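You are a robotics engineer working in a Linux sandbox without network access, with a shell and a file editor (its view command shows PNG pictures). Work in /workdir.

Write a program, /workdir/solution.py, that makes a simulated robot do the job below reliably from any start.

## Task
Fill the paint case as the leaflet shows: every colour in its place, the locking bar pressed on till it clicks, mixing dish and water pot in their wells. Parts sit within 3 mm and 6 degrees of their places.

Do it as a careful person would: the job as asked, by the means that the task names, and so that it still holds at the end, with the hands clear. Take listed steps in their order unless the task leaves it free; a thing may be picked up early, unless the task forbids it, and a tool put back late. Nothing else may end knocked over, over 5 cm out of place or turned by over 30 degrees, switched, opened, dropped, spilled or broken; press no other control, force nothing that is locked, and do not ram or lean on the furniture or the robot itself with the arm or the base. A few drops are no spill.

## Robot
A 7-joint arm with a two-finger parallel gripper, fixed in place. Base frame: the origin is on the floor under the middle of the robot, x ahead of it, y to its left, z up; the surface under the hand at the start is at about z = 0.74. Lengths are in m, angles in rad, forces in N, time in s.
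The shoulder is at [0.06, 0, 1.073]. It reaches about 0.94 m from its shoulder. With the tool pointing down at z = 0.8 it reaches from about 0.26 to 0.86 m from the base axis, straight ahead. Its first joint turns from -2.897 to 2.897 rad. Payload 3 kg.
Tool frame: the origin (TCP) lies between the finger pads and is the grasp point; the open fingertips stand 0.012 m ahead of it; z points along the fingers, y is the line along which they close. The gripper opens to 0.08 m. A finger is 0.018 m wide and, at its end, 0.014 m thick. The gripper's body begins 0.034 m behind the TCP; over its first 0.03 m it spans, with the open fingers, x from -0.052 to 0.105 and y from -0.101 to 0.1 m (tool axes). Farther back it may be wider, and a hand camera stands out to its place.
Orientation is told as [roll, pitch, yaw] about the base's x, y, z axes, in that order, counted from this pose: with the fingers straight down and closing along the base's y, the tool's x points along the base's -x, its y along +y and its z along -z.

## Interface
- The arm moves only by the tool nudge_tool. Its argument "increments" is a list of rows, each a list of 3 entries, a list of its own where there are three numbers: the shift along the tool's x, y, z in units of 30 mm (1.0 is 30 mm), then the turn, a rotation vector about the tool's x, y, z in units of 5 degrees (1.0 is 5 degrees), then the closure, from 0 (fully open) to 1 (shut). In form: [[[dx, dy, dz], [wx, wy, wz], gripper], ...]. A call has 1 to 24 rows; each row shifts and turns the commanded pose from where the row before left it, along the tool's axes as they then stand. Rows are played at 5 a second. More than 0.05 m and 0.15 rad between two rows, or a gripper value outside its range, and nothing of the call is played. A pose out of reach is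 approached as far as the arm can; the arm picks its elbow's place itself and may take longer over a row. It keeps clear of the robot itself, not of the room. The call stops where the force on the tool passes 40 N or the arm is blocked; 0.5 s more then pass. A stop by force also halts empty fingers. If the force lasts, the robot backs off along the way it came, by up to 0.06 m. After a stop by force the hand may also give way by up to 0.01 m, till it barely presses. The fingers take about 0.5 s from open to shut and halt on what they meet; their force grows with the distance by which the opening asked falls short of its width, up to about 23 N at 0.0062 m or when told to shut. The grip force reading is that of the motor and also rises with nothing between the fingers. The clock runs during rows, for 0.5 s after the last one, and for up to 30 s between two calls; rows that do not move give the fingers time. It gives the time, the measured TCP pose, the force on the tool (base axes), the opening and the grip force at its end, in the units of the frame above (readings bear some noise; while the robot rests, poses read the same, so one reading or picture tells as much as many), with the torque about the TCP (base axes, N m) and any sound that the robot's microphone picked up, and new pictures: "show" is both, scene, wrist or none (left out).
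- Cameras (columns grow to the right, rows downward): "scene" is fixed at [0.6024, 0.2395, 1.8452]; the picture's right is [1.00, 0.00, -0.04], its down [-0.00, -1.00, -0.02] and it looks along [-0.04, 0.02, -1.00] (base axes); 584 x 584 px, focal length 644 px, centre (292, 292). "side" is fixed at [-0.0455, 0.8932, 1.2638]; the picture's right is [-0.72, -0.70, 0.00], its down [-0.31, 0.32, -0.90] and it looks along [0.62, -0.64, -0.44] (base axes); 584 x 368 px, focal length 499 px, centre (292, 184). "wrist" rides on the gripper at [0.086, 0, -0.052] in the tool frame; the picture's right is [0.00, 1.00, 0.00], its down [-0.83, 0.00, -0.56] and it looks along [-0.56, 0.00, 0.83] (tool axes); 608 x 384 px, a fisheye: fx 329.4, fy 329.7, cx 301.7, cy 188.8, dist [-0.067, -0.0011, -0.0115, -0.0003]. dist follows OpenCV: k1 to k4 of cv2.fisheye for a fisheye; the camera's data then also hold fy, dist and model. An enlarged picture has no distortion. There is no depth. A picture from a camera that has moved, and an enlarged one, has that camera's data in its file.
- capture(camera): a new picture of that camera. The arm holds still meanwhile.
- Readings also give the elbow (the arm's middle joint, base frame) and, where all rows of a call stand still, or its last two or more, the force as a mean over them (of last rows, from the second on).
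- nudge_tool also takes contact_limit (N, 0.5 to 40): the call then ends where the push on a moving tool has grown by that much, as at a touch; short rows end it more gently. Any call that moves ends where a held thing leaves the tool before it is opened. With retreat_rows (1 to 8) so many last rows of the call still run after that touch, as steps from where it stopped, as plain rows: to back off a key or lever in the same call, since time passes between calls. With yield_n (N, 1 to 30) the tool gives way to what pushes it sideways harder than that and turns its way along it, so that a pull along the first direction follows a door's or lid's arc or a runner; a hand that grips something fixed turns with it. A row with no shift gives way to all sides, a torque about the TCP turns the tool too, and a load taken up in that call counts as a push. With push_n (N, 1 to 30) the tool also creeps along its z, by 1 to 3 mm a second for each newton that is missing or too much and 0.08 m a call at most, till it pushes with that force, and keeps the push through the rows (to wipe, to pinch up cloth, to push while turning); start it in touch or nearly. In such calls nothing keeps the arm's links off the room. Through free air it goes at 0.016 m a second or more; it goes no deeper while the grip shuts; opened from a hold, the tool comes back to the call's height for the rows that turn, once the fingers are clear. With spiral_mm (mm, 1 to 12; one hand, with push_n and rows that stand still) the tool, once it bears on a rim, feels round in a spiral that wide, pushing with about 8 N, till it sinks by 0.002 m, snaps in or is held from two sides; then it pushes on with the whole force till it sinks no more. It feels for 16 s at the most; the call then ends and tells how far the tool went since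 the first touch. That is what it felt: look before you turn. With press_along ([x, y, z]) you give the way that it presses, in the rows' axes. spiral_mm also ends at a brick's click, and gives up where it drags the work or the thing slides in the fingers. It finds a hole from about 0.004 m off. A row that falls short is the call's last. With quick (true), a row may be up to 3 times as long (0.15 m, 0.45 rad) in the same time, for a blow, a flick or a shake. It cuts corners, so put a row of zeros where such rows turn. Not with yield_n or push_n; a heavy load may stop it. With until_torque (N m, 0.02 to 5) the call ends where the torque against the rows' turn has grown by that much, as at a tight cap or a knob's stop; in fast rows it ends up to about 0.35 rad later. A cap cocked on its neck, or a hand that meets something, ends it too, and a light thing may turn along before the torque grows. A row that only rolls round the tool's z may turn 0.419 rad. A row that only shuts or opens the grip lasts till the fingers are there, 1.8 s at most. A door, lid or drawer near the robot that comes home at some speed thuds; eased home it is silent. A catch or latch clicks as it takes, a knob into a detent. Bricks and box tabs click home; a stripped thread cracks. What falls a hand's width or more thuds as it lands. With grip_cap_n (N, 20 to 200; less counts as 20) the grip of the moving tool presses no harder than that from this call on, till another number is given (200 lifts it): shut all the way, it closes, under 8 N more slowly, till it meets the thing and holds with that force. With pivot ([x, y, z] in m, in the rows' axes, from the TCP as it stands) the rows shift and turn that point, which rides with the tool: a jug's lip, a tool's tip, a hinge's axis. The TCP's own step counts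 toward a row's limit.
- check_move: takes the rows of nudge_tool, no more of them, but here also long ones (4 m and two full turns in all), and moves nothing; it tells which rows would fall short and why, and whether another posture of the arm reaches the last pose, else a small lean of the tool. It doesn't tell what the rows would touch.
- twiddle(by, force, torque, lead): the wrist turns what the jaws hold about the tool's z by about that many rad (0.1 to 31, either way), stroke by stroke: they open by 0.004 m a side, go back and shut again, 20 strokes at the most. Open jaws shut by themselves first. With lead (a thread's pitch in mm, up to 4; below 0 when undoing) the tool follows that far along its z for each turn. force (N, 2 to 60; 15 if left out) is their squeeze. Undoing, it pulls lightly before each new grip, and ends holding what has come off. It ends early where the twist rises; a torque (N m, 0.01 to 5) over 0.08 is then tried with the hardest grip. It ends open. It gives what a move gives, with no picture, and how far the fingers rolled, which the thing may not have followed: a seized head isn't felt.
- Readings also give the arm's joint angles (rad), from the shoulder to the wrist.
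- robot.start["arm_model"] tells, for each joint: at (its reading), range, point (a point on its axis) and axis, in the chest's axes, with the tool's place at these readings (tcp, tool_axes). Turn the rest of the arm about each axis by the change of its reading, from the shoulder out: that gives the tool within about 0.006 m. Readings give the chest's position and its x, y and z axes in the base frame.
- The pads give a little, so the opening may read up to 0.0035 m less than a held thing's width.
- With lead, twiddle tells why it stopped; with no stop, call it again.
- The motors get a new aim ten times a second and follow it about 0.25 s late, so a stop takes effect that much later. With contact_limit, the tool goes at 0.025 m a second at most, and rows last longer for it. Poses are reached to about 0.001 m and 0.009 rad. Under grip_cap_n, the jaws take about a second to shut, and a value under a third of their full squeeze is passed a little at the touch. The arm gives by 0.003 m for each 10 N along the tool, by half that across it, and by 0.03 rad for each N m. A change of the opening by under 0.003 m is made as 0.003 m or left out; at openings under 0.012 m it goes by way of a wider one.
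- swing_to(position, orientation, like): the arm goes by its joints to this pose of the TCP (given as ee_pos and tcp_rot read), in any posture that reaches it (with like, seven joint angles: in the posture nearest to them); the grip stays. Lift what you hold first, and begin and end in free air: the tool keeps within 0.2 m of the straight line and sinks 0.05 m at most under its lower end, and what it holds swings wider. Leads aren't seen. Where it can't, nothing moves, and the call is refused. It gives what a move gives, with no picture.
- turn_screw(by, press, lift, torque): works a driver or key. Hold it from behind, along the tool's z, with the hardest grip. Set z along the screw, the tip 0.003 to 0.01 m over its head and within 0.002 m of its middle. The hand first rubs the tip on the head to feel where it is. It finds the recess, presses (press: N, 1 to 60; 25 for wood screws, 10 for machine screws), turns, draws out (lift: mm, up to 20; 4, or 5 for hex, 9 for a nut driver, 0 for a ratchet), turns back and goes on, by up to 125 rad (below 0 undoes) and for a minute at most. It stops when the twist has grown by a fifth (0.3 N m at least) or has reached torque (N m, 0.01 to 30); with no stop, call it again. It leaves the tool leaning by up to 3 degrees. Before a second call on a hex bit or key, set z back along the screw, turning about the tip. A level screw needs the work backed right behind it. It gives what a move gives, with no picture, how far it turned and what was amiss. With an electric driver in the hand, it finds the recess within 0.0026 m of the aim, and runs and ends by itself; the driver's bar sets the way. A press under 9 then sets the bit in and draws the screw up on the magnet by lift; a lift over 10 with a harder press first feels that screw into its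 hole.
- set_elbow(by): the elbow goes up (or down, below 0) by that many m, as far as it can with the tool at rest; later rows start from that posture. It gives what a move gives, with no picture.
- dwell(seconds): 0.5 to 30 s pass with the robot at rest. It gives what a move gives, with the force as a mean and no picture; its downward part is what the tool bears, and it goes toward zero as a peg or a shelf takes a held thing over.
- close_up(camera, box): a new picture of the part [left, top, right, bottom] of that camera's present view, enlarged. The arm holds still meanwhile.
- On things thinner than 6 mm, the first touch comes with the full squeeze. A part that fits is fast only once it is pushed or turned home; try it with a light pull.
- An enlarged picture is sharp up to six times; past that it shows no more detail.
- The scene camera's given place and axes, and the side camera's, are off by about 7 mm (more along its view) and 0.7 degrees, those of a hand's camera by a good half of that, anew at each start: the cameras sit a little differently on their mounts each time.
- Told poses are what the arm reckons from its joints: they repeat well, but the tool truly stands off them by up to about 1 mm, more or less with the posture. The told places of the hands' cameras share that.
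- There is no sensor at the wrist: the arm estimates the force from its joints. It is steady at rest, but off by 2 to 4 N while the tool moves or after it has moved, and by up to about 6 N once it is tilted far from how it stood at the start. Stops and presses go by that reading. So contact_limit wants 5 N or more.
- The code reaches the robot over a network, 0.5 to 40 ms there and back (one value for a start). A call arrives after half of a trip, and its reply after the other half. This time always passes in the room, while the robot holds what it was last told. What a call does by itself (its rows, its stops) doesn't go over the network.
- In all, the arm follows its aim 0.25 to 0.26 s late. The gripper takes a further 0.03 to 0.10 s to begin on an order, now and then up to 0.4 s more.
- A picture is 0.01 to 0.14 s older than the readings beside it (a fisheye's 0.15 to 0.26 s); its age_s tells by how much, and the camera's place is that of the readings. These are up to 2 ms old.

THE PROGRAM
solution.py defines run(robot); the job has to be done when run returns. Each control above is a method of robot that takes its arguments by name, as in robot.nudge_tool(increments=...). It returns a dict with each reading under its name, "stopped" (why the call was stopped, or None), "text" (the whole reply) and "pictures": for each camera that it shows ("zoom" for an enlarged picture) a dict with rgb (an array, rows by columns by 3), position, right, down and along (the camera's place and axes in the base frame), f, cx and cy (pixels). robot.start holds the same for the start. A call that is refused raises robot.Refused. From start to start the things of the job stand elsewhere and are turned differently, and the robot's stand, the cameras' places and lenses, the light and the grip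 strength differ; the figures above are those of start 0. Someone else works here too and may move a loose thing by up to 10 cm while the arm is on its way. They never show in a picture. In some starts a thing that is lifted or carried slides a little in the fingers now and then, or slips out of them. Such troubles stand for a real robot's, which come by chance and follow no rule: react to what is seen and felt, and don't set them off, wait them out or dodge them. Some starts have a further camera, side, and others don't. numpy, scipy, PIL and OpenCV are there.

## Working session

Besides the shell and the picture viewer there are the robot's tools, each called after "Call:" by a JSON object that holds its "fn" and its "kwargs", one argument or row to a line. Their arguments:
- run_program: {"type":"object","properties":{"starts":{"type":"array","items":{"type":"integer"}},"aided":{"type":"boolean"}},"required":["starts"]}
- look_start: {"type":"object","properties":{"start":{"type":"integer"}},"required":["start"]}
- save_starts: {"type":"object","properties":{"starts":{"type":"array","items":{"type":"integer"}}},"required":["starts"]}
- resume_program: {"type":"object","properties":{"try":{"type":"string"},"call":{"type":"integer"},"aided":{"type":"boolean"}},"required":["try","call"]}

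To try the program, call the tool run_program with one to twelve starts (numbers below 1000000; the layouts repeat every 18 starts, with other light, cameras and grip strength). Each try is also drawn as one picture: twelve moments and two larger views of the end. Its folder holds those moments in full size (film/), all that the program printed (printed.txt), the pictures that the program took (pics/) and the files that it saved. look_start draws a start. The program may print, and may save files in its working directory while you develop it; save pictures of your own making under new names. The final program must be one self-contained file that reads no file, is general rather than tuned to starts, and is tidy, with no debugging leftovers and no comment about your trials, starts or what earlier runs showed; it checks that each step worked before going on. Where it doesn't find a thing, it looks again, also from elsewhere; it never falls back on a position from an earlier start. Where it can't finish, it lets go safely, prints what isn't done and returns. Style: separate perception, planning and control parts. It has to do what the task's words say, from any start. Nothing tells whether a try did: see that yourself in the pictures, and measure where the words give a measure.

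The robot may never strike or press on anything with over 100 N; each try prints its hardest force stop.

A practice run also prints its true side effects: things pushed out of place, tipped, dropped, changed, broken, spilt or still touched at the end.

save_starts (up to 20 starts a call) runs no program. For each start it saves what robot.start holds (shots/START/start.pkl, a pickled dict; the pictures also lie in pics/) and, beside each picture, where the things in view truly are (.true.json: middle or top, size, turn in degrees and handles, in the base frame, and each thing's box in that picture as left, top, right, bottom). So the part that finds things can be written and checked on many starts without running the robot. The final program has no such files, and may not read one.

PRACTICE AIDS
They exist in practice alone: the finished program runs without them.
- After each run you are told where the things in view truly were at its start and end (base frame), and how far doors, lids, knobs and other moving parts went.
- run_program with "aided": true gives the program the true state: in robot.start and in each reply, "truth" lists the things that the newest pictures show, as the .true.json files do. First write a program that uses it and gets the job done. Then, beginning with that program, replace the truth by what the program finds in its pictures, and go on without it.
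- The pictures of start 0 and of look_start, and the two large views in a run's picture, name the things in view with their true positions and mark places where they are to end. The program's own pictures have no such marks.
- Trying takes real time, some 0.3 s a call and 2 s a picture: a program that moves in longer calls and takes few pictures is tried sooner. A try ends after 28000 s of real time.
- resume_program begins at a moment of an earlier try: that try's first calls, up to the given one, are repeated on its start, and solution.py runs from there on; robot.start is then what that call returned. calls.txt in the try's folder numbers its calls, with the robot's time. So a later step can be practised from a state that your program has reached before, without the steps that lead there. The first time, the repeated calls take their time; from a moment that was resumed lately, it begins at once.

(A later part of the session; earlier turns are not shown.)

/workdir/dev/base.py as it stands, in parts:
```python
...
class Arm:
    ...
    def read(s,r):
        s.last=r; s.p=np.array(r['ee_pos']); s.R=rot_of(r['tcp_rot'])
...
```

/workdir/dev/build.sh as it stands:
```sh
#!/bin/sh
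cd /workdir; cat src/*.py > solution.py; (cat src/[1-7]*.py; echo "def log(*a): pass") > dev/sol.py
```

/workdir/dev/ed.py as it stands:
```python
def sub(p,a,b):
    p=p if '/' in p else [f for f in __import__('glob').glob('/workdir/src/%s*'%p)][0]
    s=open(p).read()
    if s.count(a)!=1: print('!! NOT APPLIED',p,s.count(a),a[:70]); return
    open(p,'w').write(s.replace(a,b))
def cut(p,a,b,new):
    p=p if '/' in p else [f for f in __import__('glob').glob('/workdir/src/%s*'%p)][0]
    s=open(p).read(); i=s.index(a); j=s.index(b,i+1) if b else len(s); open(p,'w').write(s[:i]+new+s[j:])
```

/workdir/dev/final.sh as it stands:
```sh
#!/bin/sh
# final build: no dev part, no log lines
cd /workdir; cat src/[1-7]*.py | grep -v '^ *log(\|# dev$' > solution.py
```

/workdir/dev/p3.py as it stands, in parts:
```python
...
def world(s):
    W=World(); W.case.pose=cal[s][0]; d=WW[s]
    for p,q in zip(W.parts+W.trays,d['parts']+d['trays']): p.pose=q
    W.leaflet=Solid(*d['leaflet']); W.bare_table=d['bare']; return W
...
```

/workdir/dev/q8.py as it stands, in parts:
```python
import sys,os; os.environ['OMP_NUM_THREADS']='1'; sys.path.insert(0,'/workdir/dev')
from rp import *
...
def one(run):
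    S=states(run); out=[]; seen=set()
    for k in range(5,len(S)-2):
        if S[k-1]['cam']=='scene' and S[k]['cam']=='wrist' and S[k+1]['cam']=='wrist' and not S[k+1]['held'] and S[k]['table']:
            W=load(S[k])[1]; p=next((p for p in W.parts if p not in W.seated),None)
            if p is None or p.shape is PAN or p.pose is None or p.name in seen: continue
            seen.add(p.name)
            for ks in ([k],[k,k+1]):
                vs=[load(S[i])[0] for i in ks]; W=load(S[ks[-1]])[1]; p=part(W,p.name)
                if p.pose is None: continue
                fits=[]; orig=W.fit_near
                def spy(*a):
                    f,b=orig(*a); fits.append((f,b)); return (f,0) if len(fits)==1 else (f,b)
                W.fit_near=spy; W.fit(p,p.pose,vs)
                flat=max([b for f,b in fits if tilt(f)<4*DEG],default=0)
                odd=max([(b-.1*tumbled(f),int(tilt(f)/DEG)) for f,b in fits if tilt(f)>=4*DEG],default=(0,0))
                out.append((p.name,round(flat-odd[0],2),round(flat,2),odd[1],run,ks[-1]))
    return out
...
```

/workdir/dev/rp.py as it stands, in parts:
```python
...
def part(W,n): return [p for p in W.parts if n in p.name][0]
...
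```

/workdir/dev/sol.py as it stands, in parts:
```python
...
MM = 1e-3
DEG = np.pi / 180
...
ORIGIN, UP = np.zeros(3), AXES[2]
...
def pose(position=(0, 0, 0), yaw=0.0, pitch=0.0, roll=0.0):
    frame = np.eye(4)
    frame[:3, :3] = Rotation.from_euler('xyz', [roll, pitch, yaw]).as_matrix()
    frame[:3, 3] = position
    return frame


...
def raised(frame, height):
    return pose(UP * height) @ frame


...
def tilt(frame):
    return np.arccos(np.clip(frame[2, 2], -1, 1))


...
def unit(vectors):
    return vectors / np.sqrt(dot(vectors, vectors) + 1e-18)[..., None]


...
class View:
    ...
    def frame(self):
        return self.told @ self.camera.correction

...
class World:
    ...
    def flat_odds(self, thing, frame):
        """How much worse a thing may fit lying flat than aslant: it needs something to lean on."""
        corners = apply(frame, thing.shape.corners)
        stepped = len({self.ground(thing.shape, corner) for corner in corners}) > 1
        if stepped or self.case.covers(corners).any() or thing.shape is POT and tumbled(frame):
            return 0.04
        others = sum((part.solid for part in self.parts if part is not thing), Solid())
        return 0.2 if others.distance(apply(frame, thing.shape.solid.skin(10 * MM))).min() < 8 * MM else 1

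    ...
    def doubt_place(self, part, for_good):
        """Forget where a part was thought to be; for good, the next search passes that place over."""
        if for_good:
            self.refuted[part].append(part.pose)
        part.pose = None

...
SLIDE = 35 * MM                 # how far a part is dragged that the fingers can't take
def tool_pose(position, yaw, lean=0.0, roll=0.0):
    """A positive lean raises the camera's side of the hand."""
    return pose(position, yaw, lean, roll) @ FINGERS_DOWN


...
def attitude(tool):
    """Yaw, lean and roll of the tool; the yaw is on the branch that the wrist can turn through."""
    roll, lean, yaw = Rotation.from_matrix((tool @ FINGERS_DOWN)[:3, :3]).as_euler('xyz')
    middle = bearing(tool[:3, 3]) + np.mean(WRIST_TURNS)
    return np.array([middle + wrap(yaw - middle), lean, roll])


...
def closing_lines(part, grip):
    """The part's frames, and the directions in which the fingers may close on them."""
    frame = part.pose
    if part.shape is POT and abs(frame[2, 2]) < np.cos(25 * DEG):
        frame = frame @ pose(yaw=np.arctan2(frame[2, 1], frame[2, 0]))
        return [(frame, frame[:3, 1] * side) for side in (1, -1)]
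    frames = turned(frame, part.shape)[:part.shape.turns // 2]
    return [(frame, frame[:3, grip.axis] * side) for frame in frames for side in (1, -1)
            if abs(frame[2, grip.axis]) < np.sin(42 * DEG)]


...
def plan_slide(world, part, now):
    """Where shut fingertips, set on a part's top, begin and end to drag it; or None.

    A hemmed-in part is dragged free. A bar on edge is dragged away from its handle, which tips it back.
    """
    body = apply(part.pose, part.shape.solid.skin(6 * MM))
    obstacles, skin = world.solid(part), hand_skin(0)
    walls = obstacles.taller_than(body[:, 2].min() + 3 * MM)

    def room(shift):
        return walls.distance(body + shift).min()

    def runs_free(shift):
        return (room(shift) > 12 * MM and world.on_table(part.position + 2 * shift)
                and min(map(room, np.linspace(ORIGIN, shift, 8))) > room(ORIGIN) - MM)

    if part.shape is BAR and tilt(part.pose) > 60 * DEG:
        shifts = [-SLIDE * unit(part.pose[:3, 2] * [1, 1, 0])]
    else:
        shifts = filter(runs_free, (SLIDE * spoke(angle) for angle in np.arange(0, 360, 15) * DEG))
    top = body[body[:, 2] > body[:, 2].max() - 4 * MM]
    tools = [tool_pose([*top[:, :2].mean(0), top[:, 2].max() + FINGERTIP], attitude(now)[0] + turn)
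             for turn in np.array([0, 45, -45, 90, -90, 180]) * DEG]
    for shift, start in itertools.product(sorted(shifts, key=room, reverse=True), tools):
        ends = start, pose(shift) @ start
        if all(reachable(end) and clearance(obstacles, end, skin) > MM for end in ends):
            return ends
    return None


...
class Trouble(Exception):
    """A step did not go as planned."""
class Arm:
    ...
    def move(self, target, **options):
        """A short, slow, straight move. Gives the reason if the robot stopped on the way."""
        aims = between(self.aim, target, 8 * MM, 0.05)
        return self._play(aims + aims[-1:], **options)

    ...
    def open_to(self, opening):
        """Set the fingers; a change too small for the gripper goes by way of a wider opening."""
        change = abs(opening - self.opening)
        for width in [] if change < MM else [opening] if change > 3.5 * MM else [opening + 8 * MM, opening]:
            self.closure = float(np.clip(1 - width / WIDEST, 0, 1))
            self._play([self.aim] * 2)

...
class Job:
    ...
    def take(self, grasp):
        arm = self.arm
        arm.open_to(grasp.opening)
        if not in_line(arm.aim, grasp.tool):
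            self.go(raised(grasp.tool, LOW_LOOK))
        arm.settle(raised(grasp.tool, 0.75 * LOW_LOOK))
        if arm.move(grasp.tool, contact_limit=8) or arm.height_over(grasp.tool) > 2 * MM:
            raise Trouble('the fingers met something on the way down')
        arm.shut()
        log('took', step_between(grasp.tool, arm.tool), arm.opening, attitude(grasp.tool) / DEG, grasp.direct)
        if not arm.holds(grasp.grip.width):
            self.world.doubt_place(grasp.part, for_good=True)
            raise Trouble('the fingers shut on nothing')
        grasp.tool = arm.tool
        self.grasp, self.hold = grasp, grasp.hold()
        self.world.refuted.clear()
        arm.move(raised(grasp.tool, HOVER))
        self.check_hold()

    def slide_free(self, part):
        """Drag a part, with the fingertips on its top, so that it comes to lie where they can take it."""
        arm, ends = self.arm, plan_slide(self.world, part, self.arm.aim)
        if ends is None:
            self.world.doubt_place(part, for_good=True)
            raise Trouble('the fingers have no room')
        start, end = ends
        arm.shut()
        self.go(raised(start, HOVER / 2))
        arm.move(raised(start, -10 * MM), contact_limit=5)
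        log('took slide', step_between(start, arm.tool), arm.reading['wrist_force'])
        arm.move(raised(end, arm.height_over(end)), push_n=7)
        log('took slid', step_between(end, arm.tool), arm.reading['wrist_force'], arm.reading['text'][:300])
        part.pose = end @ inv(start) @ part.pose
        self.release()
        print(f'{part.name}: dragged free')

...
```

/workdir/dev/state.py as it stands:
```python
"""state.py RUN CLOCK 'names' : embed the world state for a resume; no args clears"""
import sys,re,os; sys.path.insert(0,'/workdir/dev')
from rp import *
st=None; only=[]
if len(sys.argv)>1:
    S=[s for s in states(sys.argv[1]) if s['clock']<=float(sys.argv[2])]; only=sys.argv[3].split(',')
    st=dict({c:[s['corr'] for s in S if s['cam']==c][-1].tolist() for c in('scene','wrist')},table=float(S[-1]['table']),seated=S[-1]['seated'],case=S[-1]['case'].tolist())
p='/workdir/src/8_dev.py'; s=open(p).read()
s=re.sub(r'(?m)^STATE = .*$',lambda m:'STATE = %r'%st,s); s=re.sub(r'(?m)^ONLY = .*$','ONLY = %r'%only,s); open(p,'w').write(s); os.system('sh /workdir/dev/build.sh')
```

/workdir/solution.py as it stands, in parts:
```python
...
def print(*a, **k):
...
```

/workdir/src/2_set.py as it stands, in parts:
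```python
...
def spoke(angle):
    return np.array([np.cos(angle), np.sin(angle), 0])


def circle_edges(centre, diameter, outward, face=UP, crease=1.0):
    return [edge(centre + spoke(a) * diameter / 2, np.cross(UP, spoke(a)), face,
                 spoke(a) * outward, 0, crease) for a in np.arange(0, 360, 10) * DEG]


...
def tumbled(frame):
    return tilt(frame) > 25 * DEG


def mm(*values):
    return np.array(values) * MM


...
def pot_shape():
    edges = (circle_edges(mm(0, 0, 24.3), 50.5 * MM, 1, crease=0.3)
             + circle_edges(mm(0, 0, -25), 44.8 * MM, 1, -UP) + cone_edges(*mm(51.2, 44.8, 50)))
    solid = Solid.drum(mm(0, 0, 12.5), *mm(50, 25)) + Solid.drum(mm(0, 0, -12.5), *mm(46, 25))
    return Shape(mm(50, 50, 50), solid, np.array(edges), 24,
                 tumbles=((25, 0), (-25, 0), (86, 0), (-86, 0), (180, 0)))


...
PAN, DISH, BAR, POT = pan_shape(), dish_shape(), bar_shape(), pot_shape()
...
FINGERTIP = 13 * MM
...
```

```bash
cd /workdir && python - <<'E'
import sys; sys.path.insert(0,'/workdir/dev')
from ed import *
sub('2','''def mm(*values):''','''def on_its_side(frame):
    return tumbled(frame) and tumbled(frame @ pose(roll=np.pi))


def mm(*values):''')
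sub('5','''abs(frame[2, 2]) < np.cos(25 * DEG):''','''on_its_side(frame):''')
sub('4','''thing.shape is POT and tumbled(frame):''','''thing.shape is POT and on_its_side(frame):''')
E
sh dev/build.sh; sed -i "s/p.shape is PAN or p.pose is None or p.name in seen/p.shape is not POT or p.pose is None or p.name in seen/" dev/q8.py; python dev/q8.py 031 032 038 | tail -1
grep -m1 " 961.5 s" runs/038_start220/calls.txt;  grep -m1 " 735.5 s" runs/038_start223/calls.txt; grep -m1 " 695.9 s" runs/038_start229/calls.txt
python dev/state.py 038_start220 961.6 pot
```

```text
water pot 40 [(0.28, 0.72, 180, '031_start114', 166), (0.29, 0.92, 89, '031_start116', 173), (0.29, 0.98, 39, '032_start209', 201), (0.32, 0.77, 180, '031_start118', 163), (0.32, 0.85, 89, '038_start206', 219)]
735 961.5 s set_elbow
584 735.5 s set_elbow
545 695.9 s set_elbow
```

Call:
{"fn": "resume_program", "kwargs": {
  "try": "038_start220",
  "call": 735,
  "aided": true
}}

```text
start 220: the program ran to its end; ended at 1258 s after 128 calls; force stops 0; side effects: none; picture: runs/039_start220/film.png
truly, at the start (base frame, m): paint case middle [0.67, 0.17, 0.755], turned -90.0 degrees; white paint pan middle [0.624, -0.005, 0.754], turned -164.0 degrees; yellow paint pan middle [0.542, 0.386, 0.754], turned 32.0 degrees; orange paint pan middle [0.575, -0.11, 0.754], turned -99.0 degrees; red paint pan middle [0.589, 0.452, 0.754], turned 74.0 degrees; pink paint pan middle [0.639, 0.432, 0.754], turned -82.0 degrees; purple paint pan middle [0.575, -0.18, 0.754], turned -96.0 degrees; blue paint pan middle [0.575, -0.04, 0.754], turned -98.0 degrees; teal paint pan middle [0.671, -0.229, 0.753], turned 10.0 degrees; green paint pan middle [0.715, 0.38, 0.754], turned -82.0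 degrees; brown paint pan middle [0.645, -0.11, 0.754], turned -92.0 degrees; grey paint pan middle [0.687, 0.45, 0.754], turned -78.0 degrees; black paint pan middle [0.647, 0.362, 0.754], turned 30.0 degrees; mixing dish middle [0.745, -0.11, 0.754], turned -87.0 degrees; water pot middle [0.79, 0.41, 0.771], turned -90.0 degrees; locking bar middle [0.68, 0.535, 0.757], turned 0.0 degrees
truly, at the end (base frame, m): paint case middle [0.67, 0.17, 0.755], turned -90.0 degrees; white paint pan middle [0.659, 0.27, 0.754], turned -89.0 degrees; yellow paint pan middle [0.659, 0.229, 0.754], turned -90.0 degrees; orange paint pan middle [0.659, 0.19, 0.754], turned -90.0 degrees; red paint pan middle [0.66, 0.15, 0.754], turned 90.0 degrees; pink paint pan middle [0.659, 0.11, 0.754], turned -90.0 degrees; purple paint pan middle [0.659, 0.069, 0.754], turned -90.0 degrees; blue paint pan middle [0.609, 0.27, 0.754], turned -90.0 degrees; teal paint pan middle [0.609, 0.229, 0.754], turned 90.0 degrees; green paint pan middle [0.609, 0.19, 0.754], turned -90.0 degrees; brown paint pan middle [0.609, 0.15, 0.754], turned -90.0 degrees; grey paint pan middle [0.609, 0.11, 0.754], turned -90.0 degrees; black paint pan middle [0.609, 0.069, 0.754], turned 90.0 degrees; mixing dish middle [0.723, 0.215, 0.754], turned -90.0 degrees; water pot middle [0.723, 0.081, 0.771], turned -88.0 degrees; locking bar middle [0.634, 0.17, 0.773], turned -90.0 degrees
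water pot: it is not where it was
water pot: it is not where it was
water pot: set down on the table
water pot: set down on the table
The case is filled and the bar has clicked.
```

```bash
cd /workdir && grep "==\|>>\|took\|look\|seat\|TRUE" runs/039_start220/log.txt | cut -c1-110 | uniq | tail -42; python dev/state.py 038_start223 735.6 bar
```

```text
    TRUE [-180. -275.   -6.] 52 180 [0.74, 0.79]
look [0.1 -0.5 0.0 | 0.0 0.0 21.9] 0.5387 180
>> water pot: it is not where it was
== water pot 1004 []
    TRUE [-180. -275.   -6.] 52 180 [0.74, 0.79]
look [0.2 -0.6 0.0 | -0.0 0.0 16.5] 0.5288 180
>> water pot: it is not where it was
== water pot 1036 []
    TRUE [-180. -275.   -6.] 52 180 [0.74, 0.79]
look [-0.2 -0.6 0.0 | 0.0 0.0 34.0] 0.6275 180
    TRUE [-180. -275.   -6.] 52 180 [0.74, 0.79]
look [0.2 0.5 -0.0 | 0.0 0.0 27.1] 0.5621 180
    TRUE [-180. -275.   -6.] 52 180 [0.74, 0.79]
look [-0.2 -0.0 -0.0 | -0.0 -0.0 -2.3] 0.7172 180
took [-0.0 -0.6 -0.2 | 0.2 0.1 -0.1] 0.0458 [ 48.7 -28.   -0. ] False
    TRUE [-180. -274.   26.] 52 180 [0.772, 0.823]
took down [90.1 49.   0. ] 104.6
>> water pot: set down on the table
== water pot 1173 []
    TRUE [ -92. -278.   -8.] 90 86 [0.733, 0.794]
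look [2.1 0.0 -0.5 | 1.6 -2.3 1.9] 0.7443 87.71
    TRUE [ -92. -278.   -8.] 90 86 [0.733, 0.794]
look [0.7 -0.4 -0.8 | 0.6 -0.2 -1.0] 0.9634 87.54
    TRUE [ -92. -278.   -8.] 90 86 [0.733, 0.794]
look [-0.9 0.0 -0.4 | 0.1 -0.8 4.1] 0.9235 86.72
took [-0.4 -0.2 0.3 | -0.0 0.0 -0.3] 0.0463 [ 89.2 -28.    0. ] False
    TRUE [ -92. -278.   24.] 90 86 [0.765, 0.825]
took down [ 0.1 49.   0. ] 9.372
>> water pot: set down on the table
== water pot 1220 []
    TRUE [ -89. -212.   -6.] 7 0 [0.74, 0.79]
look [0.2 -1.8 -0.0 | 0.0 -0.0 2.9] 0.9351 0
    TRUE [ -89. -212.   -6.] 7 0 [0.74, 0.79]
look [0.1 -0.0 0.0 | 0.0 0.0 1.4] 0.9363 0
took [-0.7 -0.4 0.5 | -0.2 -0.0 0.3] 0.048 [-40.   0.  -0.] True
    TRUE [ -88. -212.   26.] 7 0 [0.772, 0.822]
    TRUE [ 0. -1. 31.] 2 1 [0.777, 0.828]
    TRUE [-1. -1. 10.] 2 1 [0.755, 0.806]
    TRUE [-1. -0.  0.] 2 0 [0.746, 0.796]
seat [0.3 0.4 -0.1 | -0.0 0.0 -0.5] 0.8849 [0.4 0.6 -0.1 | -0.7 0.6 -0.7] 0.9309
>> water pot: seated
>> The case is filled and the bar has clicked.
```

Call:
{"fn": "resume_program", "kwargs": {
  "try": "038_start223",
  "call": 584,
  "aided": true
}}

```text
start 223: the program ran to its end; ended at 819 s after 70 calls; force stops 0; side effects: none; picture: runs/040_start223/film.png
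truly, at the start (base frame, m): paint case middle [0.611, 0.213, 0.755], turned -90.0 degrees; white paint pan middle [0.577, -0.079, 0.754], turned 7.0 degrees; yellow paint pan middle [0.515, 0.394, 0.754], turned -153.0 degrees; orange paint pan middle [0.531, -0.159, 0.754], turned -10.0 degrees; red paint pan middle [0.58, 0.538, 0.754], turned 80.0 degrees; pink paint pan middle [0.581, 0.483, 0.754], turned 52.0 degrees; purple paint pan middle [0.591, 0.033, 0.754], turned -170.0 degrees; blue paint pan middle [0.48, 0.0, 0.753], turned 12.0 degrees; teal paint pan middle [0.577, -0.16, 0.754], turned -87.0 degrees; green paint pan middle [0.517, 0.511, 0.754], turned -82.0 degrees; brown paint pan middle [0.634, -0.082, 0.754], turned 6.0 degrees; grey paint pan middle [0.665, 0.51, 0.754], turned -96.0 degrees; black paint pan middle [0.595, 0.43, 0.754], turned -88.0 degrees; mixing dish middle [0.695, -0.06, 0.754], turned -87.0 degrees; water pot middle [0.74, 0.46, 0.771], turned -90.0 degrees; locking bar middle [0.63, 0.585, 0.757], turned 0.0 degrees
truly, at the end (base frame, m): paint case middle [0.611, 0.212, 0.755], turned -89.0 degrees; white paint pan middle [0.6, 0.313, 0.754], turned 91.0 degrees; yellow paint pan middle [0.599, 0.272, 0.754], turned -89.0 degrees; orange paint pan middle [0.6, 0.232, 0.754], turned 91.0 degrees; red paint pan middle [0.6, 0.192, 0.754], turned 90.0 degrees; pink paint pan middle [0.601, 0.152, 0.754], turned 91.0 degrees; purple paint pan middle [0.601, 0.112, 0.754], turned -89.0 degrees; blue paint pan middle [0.549, 0.311, 0.754], turned 91.0 degrees; teal paint pan middle [0.55, 0.272, 0.754], turned -89.0 degrees; green paint pan middle [0.55, 0.232, 0.754], turned -89.0 degrees; brown paint pan middle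 [0.55, 0.191, 0.754], turned 91.0 degrees; grey paint pan middle [0.551, 0.152, 0.754], turned -88.0 degrees; black paint pan middle [0.551, 0.111, 0.754], turned -89.0 degrees; mixing dish middle [0.695, -0.06, 0.754], turned -87.0 degrees; water pot middle [0.74, 0.46, 0.771], turned -90.0 degrees; locking bar middle [0.575, 0.212, 0.773], turned -89.0 degrees
locking bar: dragged free
The case is filled and the bar has clicked.
```

```bash
cd /workdir && python - <<'E'
import sys; sys.path.insert(0,'/workdir/dev')
from ed import *
sub('2','''circle_edges(mm(0, 0, -25), 44.8 * MM, 1, -UP) +''','''circle_edges(mm(0, 0, -25), 44.8 * MM, 1, -UP, crease=0.3) +''')
E
grep "==\|>>\|took\|look\|TRUE" runs/040_start223/log.txt | cut -c1-110 | uniq | head -14; python dev/state.py 038_start229 696 dish; python dev/q7.py 038_start220 | cut -c1-400;  python dev/q8.py 031 | tail -1
```

```text
== locking bar 739.2 []
    TRUE [-20.4  71.4  -4. ] 4 90 [0.753, 0.785]
look [0.5 -3.7 -0.4 | 1.2 -0.4 -0.0] 0.7068 11.81
    TRUE [-20.4  71.4  -4. ] 4 90 [0.753, 0.785]
look [0.1 3.6 4.1 | 77.6 0.6 -0.4] 0.8216 89.39
took slide [-0.2 -1.1 1.7 | 0.0 0.1 0.0] [-0.6, 0.4, 1.9]
took slid [-0.0 -0.5 7.7 | 0.0 0.2 0.0] [-1.6, -0.4, -0.3] clock: 758.1
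>> locking bar: dragged free
== locking bar 764.1 []
    TRUE [-22.   95.4  -9. ] 5 0 [0.753, 0.775]
look [-0.4 -5.9 8.1 | -89.9 1.6 1.1] 0.8076 0.6084
    TRUE [-22.   95.4  -9. ] 5 0 [0.753, 0.775]
look [-0.2 -0.4 0.4 | 0.2 0.1 0.1] 0.83 0.4758
    TRUE [-22.   95.4  -9. ] 5 0 [0.753, 0.775]
038_start220 10 181 bar 0.59/7>0.75/13[19] | 182 bar 0.70/13>0.80/18[19] | 217 pot 0.43/0>0.78/89[86] | 218 pot 0.76/84>0.76/84[86] | 224 pot 0.44/0>0.57/180[180] | 225 pot 0.43/0>0.47/180[180] | 230 pot 0.39/0>0.53/180[180] | 231 pot 0.45/56>0.50/180[180] | 236 pot 0.40/0>0.56/179[180] | 237 pot 0.42/57>0.51/180[180]
water pot 24 [(0.24, 0.72, 179, '031_start114', 166), (0.28, 0.77, 180, '031_start118', 163), (0.33, 0.92, 89, '031_start116', 173), (0.34, 0.94, 172, '031_start119', 175), (0.38, 0.87, 180, '031_start117', 159)]
```

Call:
{"fn": "resume_program", "kwargs": {
  "try": "038_start229",
  "call": 545,
  "aided": true
}}

```text
start 229: the program ran to its end; ended at 834 s after 92 calls; force stops 0; side effects: none; picture: runs/041_start229/film.png
truly, at the start (base frame, m): paint case middle [0.62, 0.22, 0.755], turned -90.0 degrees; white paint pan middle [0.598, -0.064, 0.754], turned -169.0 degrees; yellow paint pan middle [0.542, 0.412, 0.754], turned 8.0 degrees; orange paint pan middle [0.544, -0.073, 0.754], turned -67.0 degrees; red paint pan middle [0.525, 0.51, 0.754], turned -91.0 degrees; pink paint pan middle [0.595, 0.51, 0.754], turned -96.0 degrees; purple paint pan middle [0.525, -0.13, 0.754], turned -96.0 degrees; blue paint pan middle [0.479, -0.011, 0.752], turned -82.0 degrees; teal paint pan middle [0.577, -0.141, 0.754], turned 99.0 degrees; green paint pan middle [0.665, 0.43, 0.754], turned -82.0 degrees; brown paint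 pan middle [0.553, 0.001, 0.754], turned 86.0 degrees; grey paint pan middle [0.665, 0.51, 0.754], turned -96.0 degrees; black paint pan middle [0.488, 0.462, 0.754], turned -1.0 degrees; mixing dish middle [0.695, -0.06, 0.754], turned -87.0 degrees; water pot middle [0.74, 0.46, 0.771], turned -90.0 degrees; locking bar middle [0.63, 0.585, 0.757], turned 0.0 degrees
truly, at the end (base frame, m): paint case middle [0.62, 0.22, 0.755], turned -90.0 degrees; white paint pan middle [0.609, 0.32, 0.754], turned -90.0 degrees; yellow paint pan middle [0.609, 0.28, 0.754], turned 90.0 degrees; orange paint pan middle [0.609, 0.239, 0.754], turned -90.0 degrees; red paint pan middle [0.609, 0.2, 0.754], turned -90.0 degrees; pink paint pan middle [0.609, 0.16, 0.754], turned -90.0 degrees; purple paint pan middle [0.609, 0.119, 0.754], turned -90.0 degrees; blue paint pan middle [0.559, 0.32, 0.754], turned -90.0 degrees; teal paint pan middle [0.559, 0.28, 0.754], turned 90.0 degrees; green paint pan middle [0.559, 0.24, 0.754], turned -90.0 degrees; brown paint pan middle [0.559, 0.199, 0.754], turned 90.0 degrees; grey paint pan middle [0.559, 0.16, 0.754], turned -89.0 degrees; black paint pan middle [0.559, 0.12, 0.754], turned -90.0 degrees; mixing dish middle [0.674, 0.265, 0.754], turned -90.0 degrees; water pot middle [0.74, 0.46, 0.771], turned -90.0 degrees; locking bar middle [0.584, 0.22, 0.773], turned -90.0 degrees
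mixing dish: dragged free
mixing dish: dragged free
mixing dish: dragged free
The case is filled and the bar has clicked.
```

```bash
cd /workdir && grep "==\|>>\|took\|look\|TRUE" runs/041_start229/log.txt | cut -c1-110 | uniq | head -32
```

```text
== mixing dish 699.2 []
    TRUE [  31.  -164.     0.5] 0 18 [0.739, 0.771]
look [0.9 -0.9 6.9 | 18.1 0.0 -0.1] 0.8917 18.11
took slide [-0.4 -0.3 1.6 | -0.0 -0.0 -0.0] [-0.1, -0.5, 0.8]
took slid [0.6 0.5 10.4 | -0.0 -0.0 -0.0] [0.1, -0.4, 1.7] clock: 724.3
>> mixing dish: dragged free
== mixing dish 731 []
    TRUE [  31.  -169.    -0.5] 0 14 [0.739, 0.768]
look [-1.9 7.8 4.4 | -3.0 0.0 0.2] 0.6845 5.968
took slide [-0.1 0.8 -3.9 | 0.0 0.1 -0.2] [-0.6, -0.1, 2.4]
took slid [0.4 -0.3 5.9 | -0.0 0.1 0.3] [0.0, 0.2, 1.4] clock: 757.4
>> mixing dish: dragged free
== mixing dish 764 []
    TRUE [  31.  -168.    -6.5] 0 0 [0.74, 0.757]
look [0.4 -0.3 -0.0 | 0.0 -0.0 0.0] 0.8107 0
took slide [0.5 -0.0 10.1 | 0.1 -0.0 -0.2] [0.1, -0.5, 1.8]
took slid [-0.1 0.3 11.1 | 0.0 -0.1 0.3] [1.4, 0.1, 5.4] clock: 790.6
>> mixing dish: dragged free
== mixing dish 797.1 []
    TRUE [  30.  -201.    -6.5] -1 0 [0.74, 0.757]
look [0.1 -0.4 -0.0 | -0.0 0.0 0.0] 0.9509 1.479e-06
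    TRUE [  30.  -201.    -6.5] -1 0 [0.74, 0.757]
look [0.3 0.1 -0.0 | 0.0 -0.0 0.0] 0.9627 1.708e-06
took [-0.5 0.8 -0.0 | 0.1 -0.0 -0.1] 0.0498 [88.8 -0.   0. ] True
    TRUE [  29.  -202.    26.5] -1 0 [0.772, 0.789]
    TRUE [ 0.   0.  31.5] 0 0 [0.778, 0.795]
    TRUE [ 0.   0.  10.5] 0 0 [0.757, 0.774]
    TRUE [ 0.   1.  -0.5] 0 0 [0.746, 0.763]
>> mixing dish: seated
>> The case is filled and the bar has clicked.
```

```bash
cd /workdir && python - <<'E'
import sys; sys.path.insert(0,'/workdir/dev')
from ed import *
sub('2','''circle_edges(mm(0, 0, -25), 44.8 * MM, 1, -UP, crease=0.3) +''','''circle_edges(mm(0, 0, -25), 44.8 * MM, 1, -UP) +''')
cut('5','''    if part.shape is BAR and tilt(part.pose) > 60 * DEG:''','''    for shift, start in itertools.product(sorted(shifts''','''    top, spot = body[:, 2].max(), part.position
    shifts = filter(runs_free, (SLIDE * spoke(angle) for angle in np.arange(0, 360, 15) * DEG))
    if part.shape is BAR and tilt(part.pose) > 60 * DEG:
        spot = body[body[:, 2] > top - 4 * MM].mean(0)
        shifts = [-SLIDE * unit(part.pose[:3, 2] * [1, 1, 0])]
    tools = [tool_pose([*spot[:2], top + FINGERTIP], attitude(now)[0] + turn)
             for turn in np.array([0, 45, -45, 90, -90, 180]) * DEG]
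''')
sub('7','''        arm.move(raised(start, -10 * MM), contact_limit=5)
''','''        arm.move(raised(start, self.world.table + FINGERTIP - start[2, 3]), contact_limit=5)
''')
E
python dev/state.py 038_start229 696 dish
```

```text
(no output)
```

Call:
{"fn": "resume_program", "kwargs": {
  "try": "038_start229",
  "call": 545,
  "aided": true
}}

```text
start 229: the program ran to its end; ended at 831 s after 107 calls; force stops 1, the hardest at 40 N; side effects: none; picture: runs/042_start229/film.png
truly, at the start (base frame, m): paint case middle [0.62, 0.22, 0.755], turned -90.0 degrees; white paint pan middle [0.598, -0.064, 0.754], turned -169.0 degrees; yellow paint pan middle [0.542, 0.412, 0.754], turned 8.0 degrees; orange paint pan middle [0.544, -0.073, 0.754], turned -67.0 degrees; red paint pan middle [0.525, 0.51, 0.754], turned -91.0 degrees; pink paint pan middle [0.595, 0.51, 0.754], turned -96.0 degrees; purple paint pan middle [0.525, -0.13, 0.754], turned -96.0 degrees; blue paint pan middle [0.479, -0.011, 0.752], turned -82.0 degrees; teal paint pan middle [0.577, -0.141, 0.754], turned 99.0 degrees; green paint pan middle [0.665, 0.43, 0.754], turned -82.0 degrees; brown paint pan middle [0.553, 0.001, 0.754], turned 86.0 degrees; grey paint pan middle [0.665, 0.51, 0.754], turned -96.0 degrees; black paint pan middle [0.488, 0.462, 0.754], turned -1.0 degrees; mixing dish middle [0.695, -0.06, 0.754], turned -87.0 degrees; water pot middle [0.74, 0.46, 0.771], turned -90.0 degrees; locking bar middle [0.63, 0.585, 0.757], turned 0.0 degrees
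truly, at the end (base frame, m): paint case middle [0.62, 0.22, 0.755], turned -90.0 degrees; white paint pan middle [0.609, 0.32, 0.754], turned -90.0 degrees; yellow paint pan middle [0.609, 0.28, 0.754], turned 90.0 degrees; orange paint pan middle [0.609, 0.239, 0.754], turned -90.0 degrees; red paint pan middle [0.609, 0.2, 0.754], turned -90.0 degrees; pink paint pan middle [0.609, 0.16, 0.754], turned -90.0 degrees; purple paint pan middle [0.609, 0.119, 0.754], turned -90.0 degrees; blue paint pan middle [0.559, 0.32, 0.754], turned -90.0 degrees; teal paint pan middle [0.559, 0.28, 0.754], turned 90.0 degrees; green paint pan middle [0.559, 0.24, 0.754], turned -90.0 degrees; brown paint pan middle [0.559, 0.199, 0.754], turned 90.0 degrees; grey paint pan middle [0.559, 0.16, 0.754], turned -89.0 degrees; black paint pan middle [0.559, 0.12, 0.754], turned -90.0 degrees; mixing dish middle [0.673, 0.265, 0.754], turned -90.0 degrees; water pot middle [0.74, 0.46, 0.771], turned -90.0 degrees; locking bar middle [0.584, 0.22, 0.773], turned -90.0 degrees
mixing dish: the fingers shut on nothing
mixing dish: set down on the table
The case is filled and the bar has clicked.
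```

```bash
cd /workdir && grep -v "  go \|  pic\|elbow" runs/042_start229/log.txt | cut -c1-170 | uniq | head -42
```

```text
== mixing dish 699.2 []
    TRUE [  31.  -164.     0.5] 0 18 [0.739, 0.771]
look [-0.4 -1.0 6.9 | 18.7 0.2 -0.0] 0.9242 18.66
    TRUE [  31.  -164.     0.5] 0 18 [0.739, 0.771]
look [0.7 -0.4 -0.6 | -0.1 -0.9 0.2] 0.9215 18.57
    TRUE [  31.  -164.     0.5] 0 18 [0.739, 0.771]
look [-0.0 0.5 0.5 | 0.4 0.2 0.0] 0.9102 18.97
took [0.2 -2.4 -4.0 | 0.3 -0.3 0.6] 0.0341 [89.8 14.  -7. ] False
>> mixing dish: the fingers shut on nothing
== mixing dish 747.1 []
    TRUE [  32.  -181.    -6.5] 6 0 [0.74, 0.757]
look [-0.6 -0.3 -0.0 | -0.0 -0.0 0.0] 0.8221 1.708e-06
    TRUE [  32.  -181.    -6.5] 6 0 [0.74, 0.757]
look [1.1 0.1 -0.0 | -0.0 -0.0 0.0] 0.9423 2.091e-06
took [0.0 -0.0 0.2 | -0.1 0.4 0.0] 0.0502 [95.7 -0.  -7. ] True
    TRUE [  32.  -180.    25.5] 6 0 [0.771, 0.789]
hold [-0.0 -0.2 -0.4 | -3.5 -0.1 0.1] 0.8587 0.0502
    TRUE [ 1.   0.  31.5] 0 3 [0.776, 0.796]
hold [-0.1 0.0 0.4 | -2.7 0.1 -0.0] 0.9551 0.0502
    TRUE [ 1.   0.  31.5] 0 3 [0.776, 0.796]
case [-1.3 -0.6 0.4 | 0.0 -0.0 -0.1] [(np.float64(21.0), np.float64(0.73)), (np.float64(72.0), np.float64(0.95))] 0.8965
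    TRUE [ 0.  -1.  12.5] 0 0 [0.758, 0.776]
hold [0.1 0.3 0.4 | -0.3 -0.2 -0.0] 0.9581 0.0502
    TRUE [ 0.  -1.  12.5] 0 0 [0.758, 0.776]
case [0.4 -0.6 -0.1 | -0.0 0.0 0.2] [(np.float64(15.0), np.float64(0.68)), (np.float64(39.0), np.float64(0.96))] 0.879
took down [89.7  0.2 -6.5] 0.03697
>> mixing dish: set down on the table
== mixing dish 793.2 []
    TRUE [  45.  -234.    -6.5] 0 0 [0.74, 0.757]
look [0.8 -0.2 -0.0 | -0.0 -0.0 0.0] 0.9348 1.909e-06
    TRUE [  45.  -234.    -6.5] 0 0 [0.74, 0.757]
look [-0.2 -0.2 -0.0 | -0.0 -0.0 0.0] 0.9657 2.561e-06
took [0.1 -0.0 0.6 | 0.2 -0.2 -0.2] 0.0499 [89.8 -0.   0. ] True
    TRUE [  45.  -234.    26.5] 0 0 [0.772, 0.789]
hold [0.2 0.2 0.0 | -0.2 -0.1 -0.6] 0.984 0.0499
    TRUE [ 1.   0.  33.5] 0 0 [0.779, 0.797]
hold [0.1 -0.2 -0.1 | 0.1 0.0 0.0] 0.979 0.0499
    TRUE [ 1.   0.  33.5] 0 0 [0.779, 0.796]
case [-1.0 -0.8 0.3 | -0.0 -0.0 -0.1] [(np.float64(20.0), np.float64(0.92)), (np.float64(60.0), np.float64(0.94))] 0.9352
    TRUE [ 1.   0.  10.5] 0 0 [0.756, 0.773]
hold [0.2 -0.1 0.2 | -0.0 0.0 0.0] 0.9727 0.0499
    TRUE [ 1.   0.  10.5] 0 0 [0.756, 0.773]
```

```bash
cd /workdir && python - <<'E'
import sys; sys.path.insert(0,'/workdir/dev')
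from ed import *
sub('7','''            self.world.doubt_place(grasp.part, for_good=True)
            raise Trouble('the fingers shut on nothing')
''','''            self.world.doubt_place(grasp.part, for_good=arm.opening < 3 * MM)
            arm.open_to(grasp.opening)
            raise Trouble('the fingers did not get hold of it')
''')
E
python dev/state.py 038_start223 735.6 bar
```

```text
(no output)
```

Call:
{"fn": "resume_program", "kwargs": {
  "try": "038_start223",
  "call": 584
}}

```text
start 223: the program ran to its end; ended at 840 s after 82 calls; force stops 0; side effects: none; picture: runs/043_start223/film.png
truly, at the start (base frame, m): paint case middle [0.611, 0.213, 0.755], turned -90.0 degrees; white paint pan middle [0.577, -0.079, 0.754], turned 7.0 degrees; yellow paint pan middle [0.515, 0.394, 0.754], turned -153.0 degrees; orange paint pan middle [0.531, -0.159, 0.754], turned -10.0 degrees; red paint pan middle [0.58, 0.538, 0.754], turned 80.0 degrees; pink paint pan middle [0.581, 0.483, 0.754], turned 52.0 degrees; purple paint pan middle [0.591, 0.033, 0.754], turned -170.0 degrees; blue paint pan middle [0.48, 0.0, 0.753], turned 12.0 degrees; teal paint pan middle [0.577, -0.16, 0.754], turned -87.0 degrees; green paint pan middle [0.517, 0.511, 0.754], turned -82.0 degrees; brown paint pan middle [0.634, -0.082, 0.754], turned 6.0 degrees; grey paint pan middle [0.665, 0.51, 0.754], turned -96.0 degrees; black paint pan middle [0.595, 0.43, 0.754], turned -88.0 degrees; mixing dish middle [0.695, -0.06, 0.754], turned -87.0 degrees; water pot middle [0.74, 0.46, 0.771], turned -90.0 degrees; locking bar middle [0.63, 0.585, 0.757], turned 0.0 degrees
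truly, at the end (base frame, m): paint case middle [0.611, 0.212, 0.755], turned -89.0 degrees; white paint pan middle [0.599, 0.313, 0.754], turned 91.0 degrees; yellow paint pan middle [0.599, 0.272, 0.754], turned -89.0 degrees; orange paint pan middle [0.6, 0.232, 0.754], turned 91.0 degrees; red paint pan middle [0.6, 0.192, 0.754], turned 91.0 degrees; pink paint pan middle [0.601, 0.152, 0.754], turned 91.0 degrees; purple paint pan middle [0.601, 0.112, 0.754], turned -89.0 degrees; blue paint pan middle [0.549, 0.311, 0.754], turned 91.0 degrees; teal paint pan middle [0.55, 0.271, 0.754], turned -89.0 degrees; green paint pan middle [0.55, 0.232, 0.754], turned -89.0 degrees; brown paint pan middle [0.55, 0.191, 0.754], turned 91.0 degrees; grey paint pan middle [0.551, 0.152, 0.754], turned -88.0 degrees; black paint pan middle [0.551, 0.111, 0.754], turned -89.0 degrees; mixing dish middle [0.695, -0.06, 0.754], turned -87.0 degrees; water pot middle [0.74, 0.46, 0.771], turned -90.0 degrees; locking bar middle [0.575, 0.212, 0.773], turned -89.0 degrees
locking bar: the fingers met something on the way down
locking bar: dragged free
The case is filled and the bar has clicked.
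```

```bash
cd /workdir && grep "==\|>>\|took\|look" $(ls -d runs/*_start223 | tail -1)/log.txt | cut -c1-110 | head -12; python dev/state.py 032_start203 1074.5 dish
```

```text
== locking bar 739.2 []
look [0.4 -3.5 -0.6 | 0.6 -0.3 0.1] 0.7225 11.75
look [2.1 0.6 1.5 | -2.2 0.8 -0.2] 0.5009 9.492
>> locking bar: the fingers met something on the way down
== locking bar 763.8 []
look [0.1 -0.1 -0.1 | -0.2 0.2 -0.1] 0.7425 89.78
took slide [0.1 -0.4 1.0 | -0.1 -0.0 0.1] [-1.1, 0.9, 0.9]
took slid [-0.0 0.1 7.3 | -0.1 -0.0 0.1] [-1.0, 0.3, 1.6] clock: 788.7
>> locking bar: dragged free
== locking bar 795.8 []
look [-0.3 0.2 -0.5 | -0.9 0.5 -0.1] 0.8582 1.002
look [-0.4 -0.1 0.1 | 0.3 -0.1 0.1] 0.8841 0.7366
```

Call:
{"fn": "resume_program", "kwargs": {
  "try": "032_start203",
  "call": 747
}}

```text
start 203: the program ran to its end; ended at 1161 s after 64 calls; force stops 0; side effects: none; picture: runs/044_start203/film.png
truly, at the start (base frame, m): paint case middle [0.522, 0.478, 0.755], turned -48.0 degrees; white paint pan middle [0.614, 0.301, 0.754], turned 49.0 degrees; yellow paint pan middle [0.31, 0.595, 0.754], turned 11.0 degrees; orange paint pan middle [0.615, 0.207, 0.753], turned 33.0 degrees; red paint pan middle [0.25, 0.611, 0.754], turned -60.0 degrees; pink paint pan middle [0.308, 0.675, 0.754], turned -51.0 degrees; purple paint pan middle [0.772, 0.276, 0.754], turned 137.0 degrees; blue paint pan middle [0.578, 0.255, 0.754], turned 38.0 degrees; teal paint pan middle [0.68, 0.231, 0.754], turned -85.0 degrees; green paint pan middle [0.414, 0.668, 0.754], turned -37.0 degrees; brown paint pan middle [0.786, 0.198, 0.754], turned -138.0 degrees; grey paint pan middle [0.378, 0.624, 0.754], turned -172.0 degrees; black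 paint pan middle [0.297, 0.532, 0.754], turned -123.0 degrees; mixing dish middle [0.781, 0.343, 0.754], turned -42.0 degrees; water pot middle [0.445, 0.742, 0.771], turned -45.0 degrees; locking bar middle [0.279, 0.753, 0.757], turned 45.0 degrees
truly, at the end (base frame, m): paint case middle [0.522, 0.479, 0.755], turned -48.0 degrees; white paint pan middle [0.447, 0.545, 0.754], turned 132.0 degrees; yellow paint pan middle [0.473, 0.516, 0.754], turned -49.0 degrees; orange paint pan middle [0.5, 0.486, 0.754], turned -47.0 degrees; red paint pan middle [0.528, 0.456, 0.754], turned -48.0 degrees; pink paint pan middle [0.554, 0.427, 0.754], turned -48.0 degrees; purple paint pan middle [0.581, 0.397, 0.754], turned 132.0 degrees; blue paint pan middle [0.409, 0.512, 0.754], turned -48.0 degrees; teal paint pan middle [0.437, 0.482, 0.754], turned -47.0 degrees; green paint pan middle [0.464, 0.453, 0.754], turned -48.0 degrees; brown paint pan middle [0.491, 0.423, 0.754], turned -48.0 degrees; grey paint pan middle [0.518, 0.393, 0.754], turned 132.0 degrees; black paint pan middle [0.544, 0.363, 0.754], turned -48.0 degrees; mixing dish middle [0.531, 0.548, 0.754], turned -48.0 degrees; water pot middle [0.445, 0.742, 0.771], turned -45.0 degrees; locking bar middle [0.495, 0.454, 0.773], turned 132.0 degrees
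mixing dish: dragged free
The case is filled and the bar has clicked.
```

```bash
cd /workdir && python dev/state.py && sh dev/final.sh && python -m py_compile solution.py && awk 'length>110{print FILENAME": "FNR": "length}' solution.py; wc -l solution.py; grep -n "log(\|# dev\|open(\|DROP\|truth" solution.py; python - <<'E'
import ast,re
s=open('/workdir/solution.py').read(); t=ast.parse(s)
names={n.name for n in ast.walk(t) if isinstance(n,(ast.FunctionDef,ast.ClassDef))}|{x.id for n in t.body if isinstance(n,ast.Assign) for tg in n.targets for x in ast.walk(tg) if isinstance(x,ast.Name)}
print('unused:',[n for n in names if len(re.findall(r'\b%s\b'%n,s))<2 and not n.startswith('__')])
E
rm -rf dev/src_v045; cp -r src dev/src_v045; cp solution.py dev/final_045.py; md5sum solution.py; cat dev/meas.py | head -30
```

```text
1952 solution.py
407:    return np.log(np.asarray(rgb, np.float32) + DARK) @ TONE_AXES.T
unused: []
6dc399754051f9c2ae3b25eeeeef0644  solution.py
import numpy as np,sys
# per line: start, then case x y yaw, then 15 x (x y z yaw) in the order of the reply
seats=[(u,v) for v in(-11,-61) for u in range(-100,101,40)]+[(-45,53),(90,53),(0,-36)]
zs=[.754]*13+[.771,.773]
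for line in sys.stdin:
    a=np.array(line.split(),float); s,(cx,cy,cyaw),p=int(a[0]),a[1:4],a[4:].reshape(15,4)
    # the case's turn is told in whole degrees, so refine it from the row of pans
    best=None
    for d in np.linspace(-.5,.5,11):
        t=np.radians(cyaw+d); R=np.array([[np.cos(t),-np.sin(t)],[np.sin(t),np.cos(t)]])
        e=np.linalg.norm((p[:,:2]-[cx,cy])@R*1e3-seats,axis=1)
        if d==0 or abs(d)<1e-9: raw=e.max()
    ang=np.abs((p[:,3]-cyaw+90)%180-90); ang[13]=0
    print(s,'worst %.1f mm'%raw,'dz %.0f mm'%(np.abs(p[:,2]-zs).max()*1e3),'turn %d deg'%ang.max())
```

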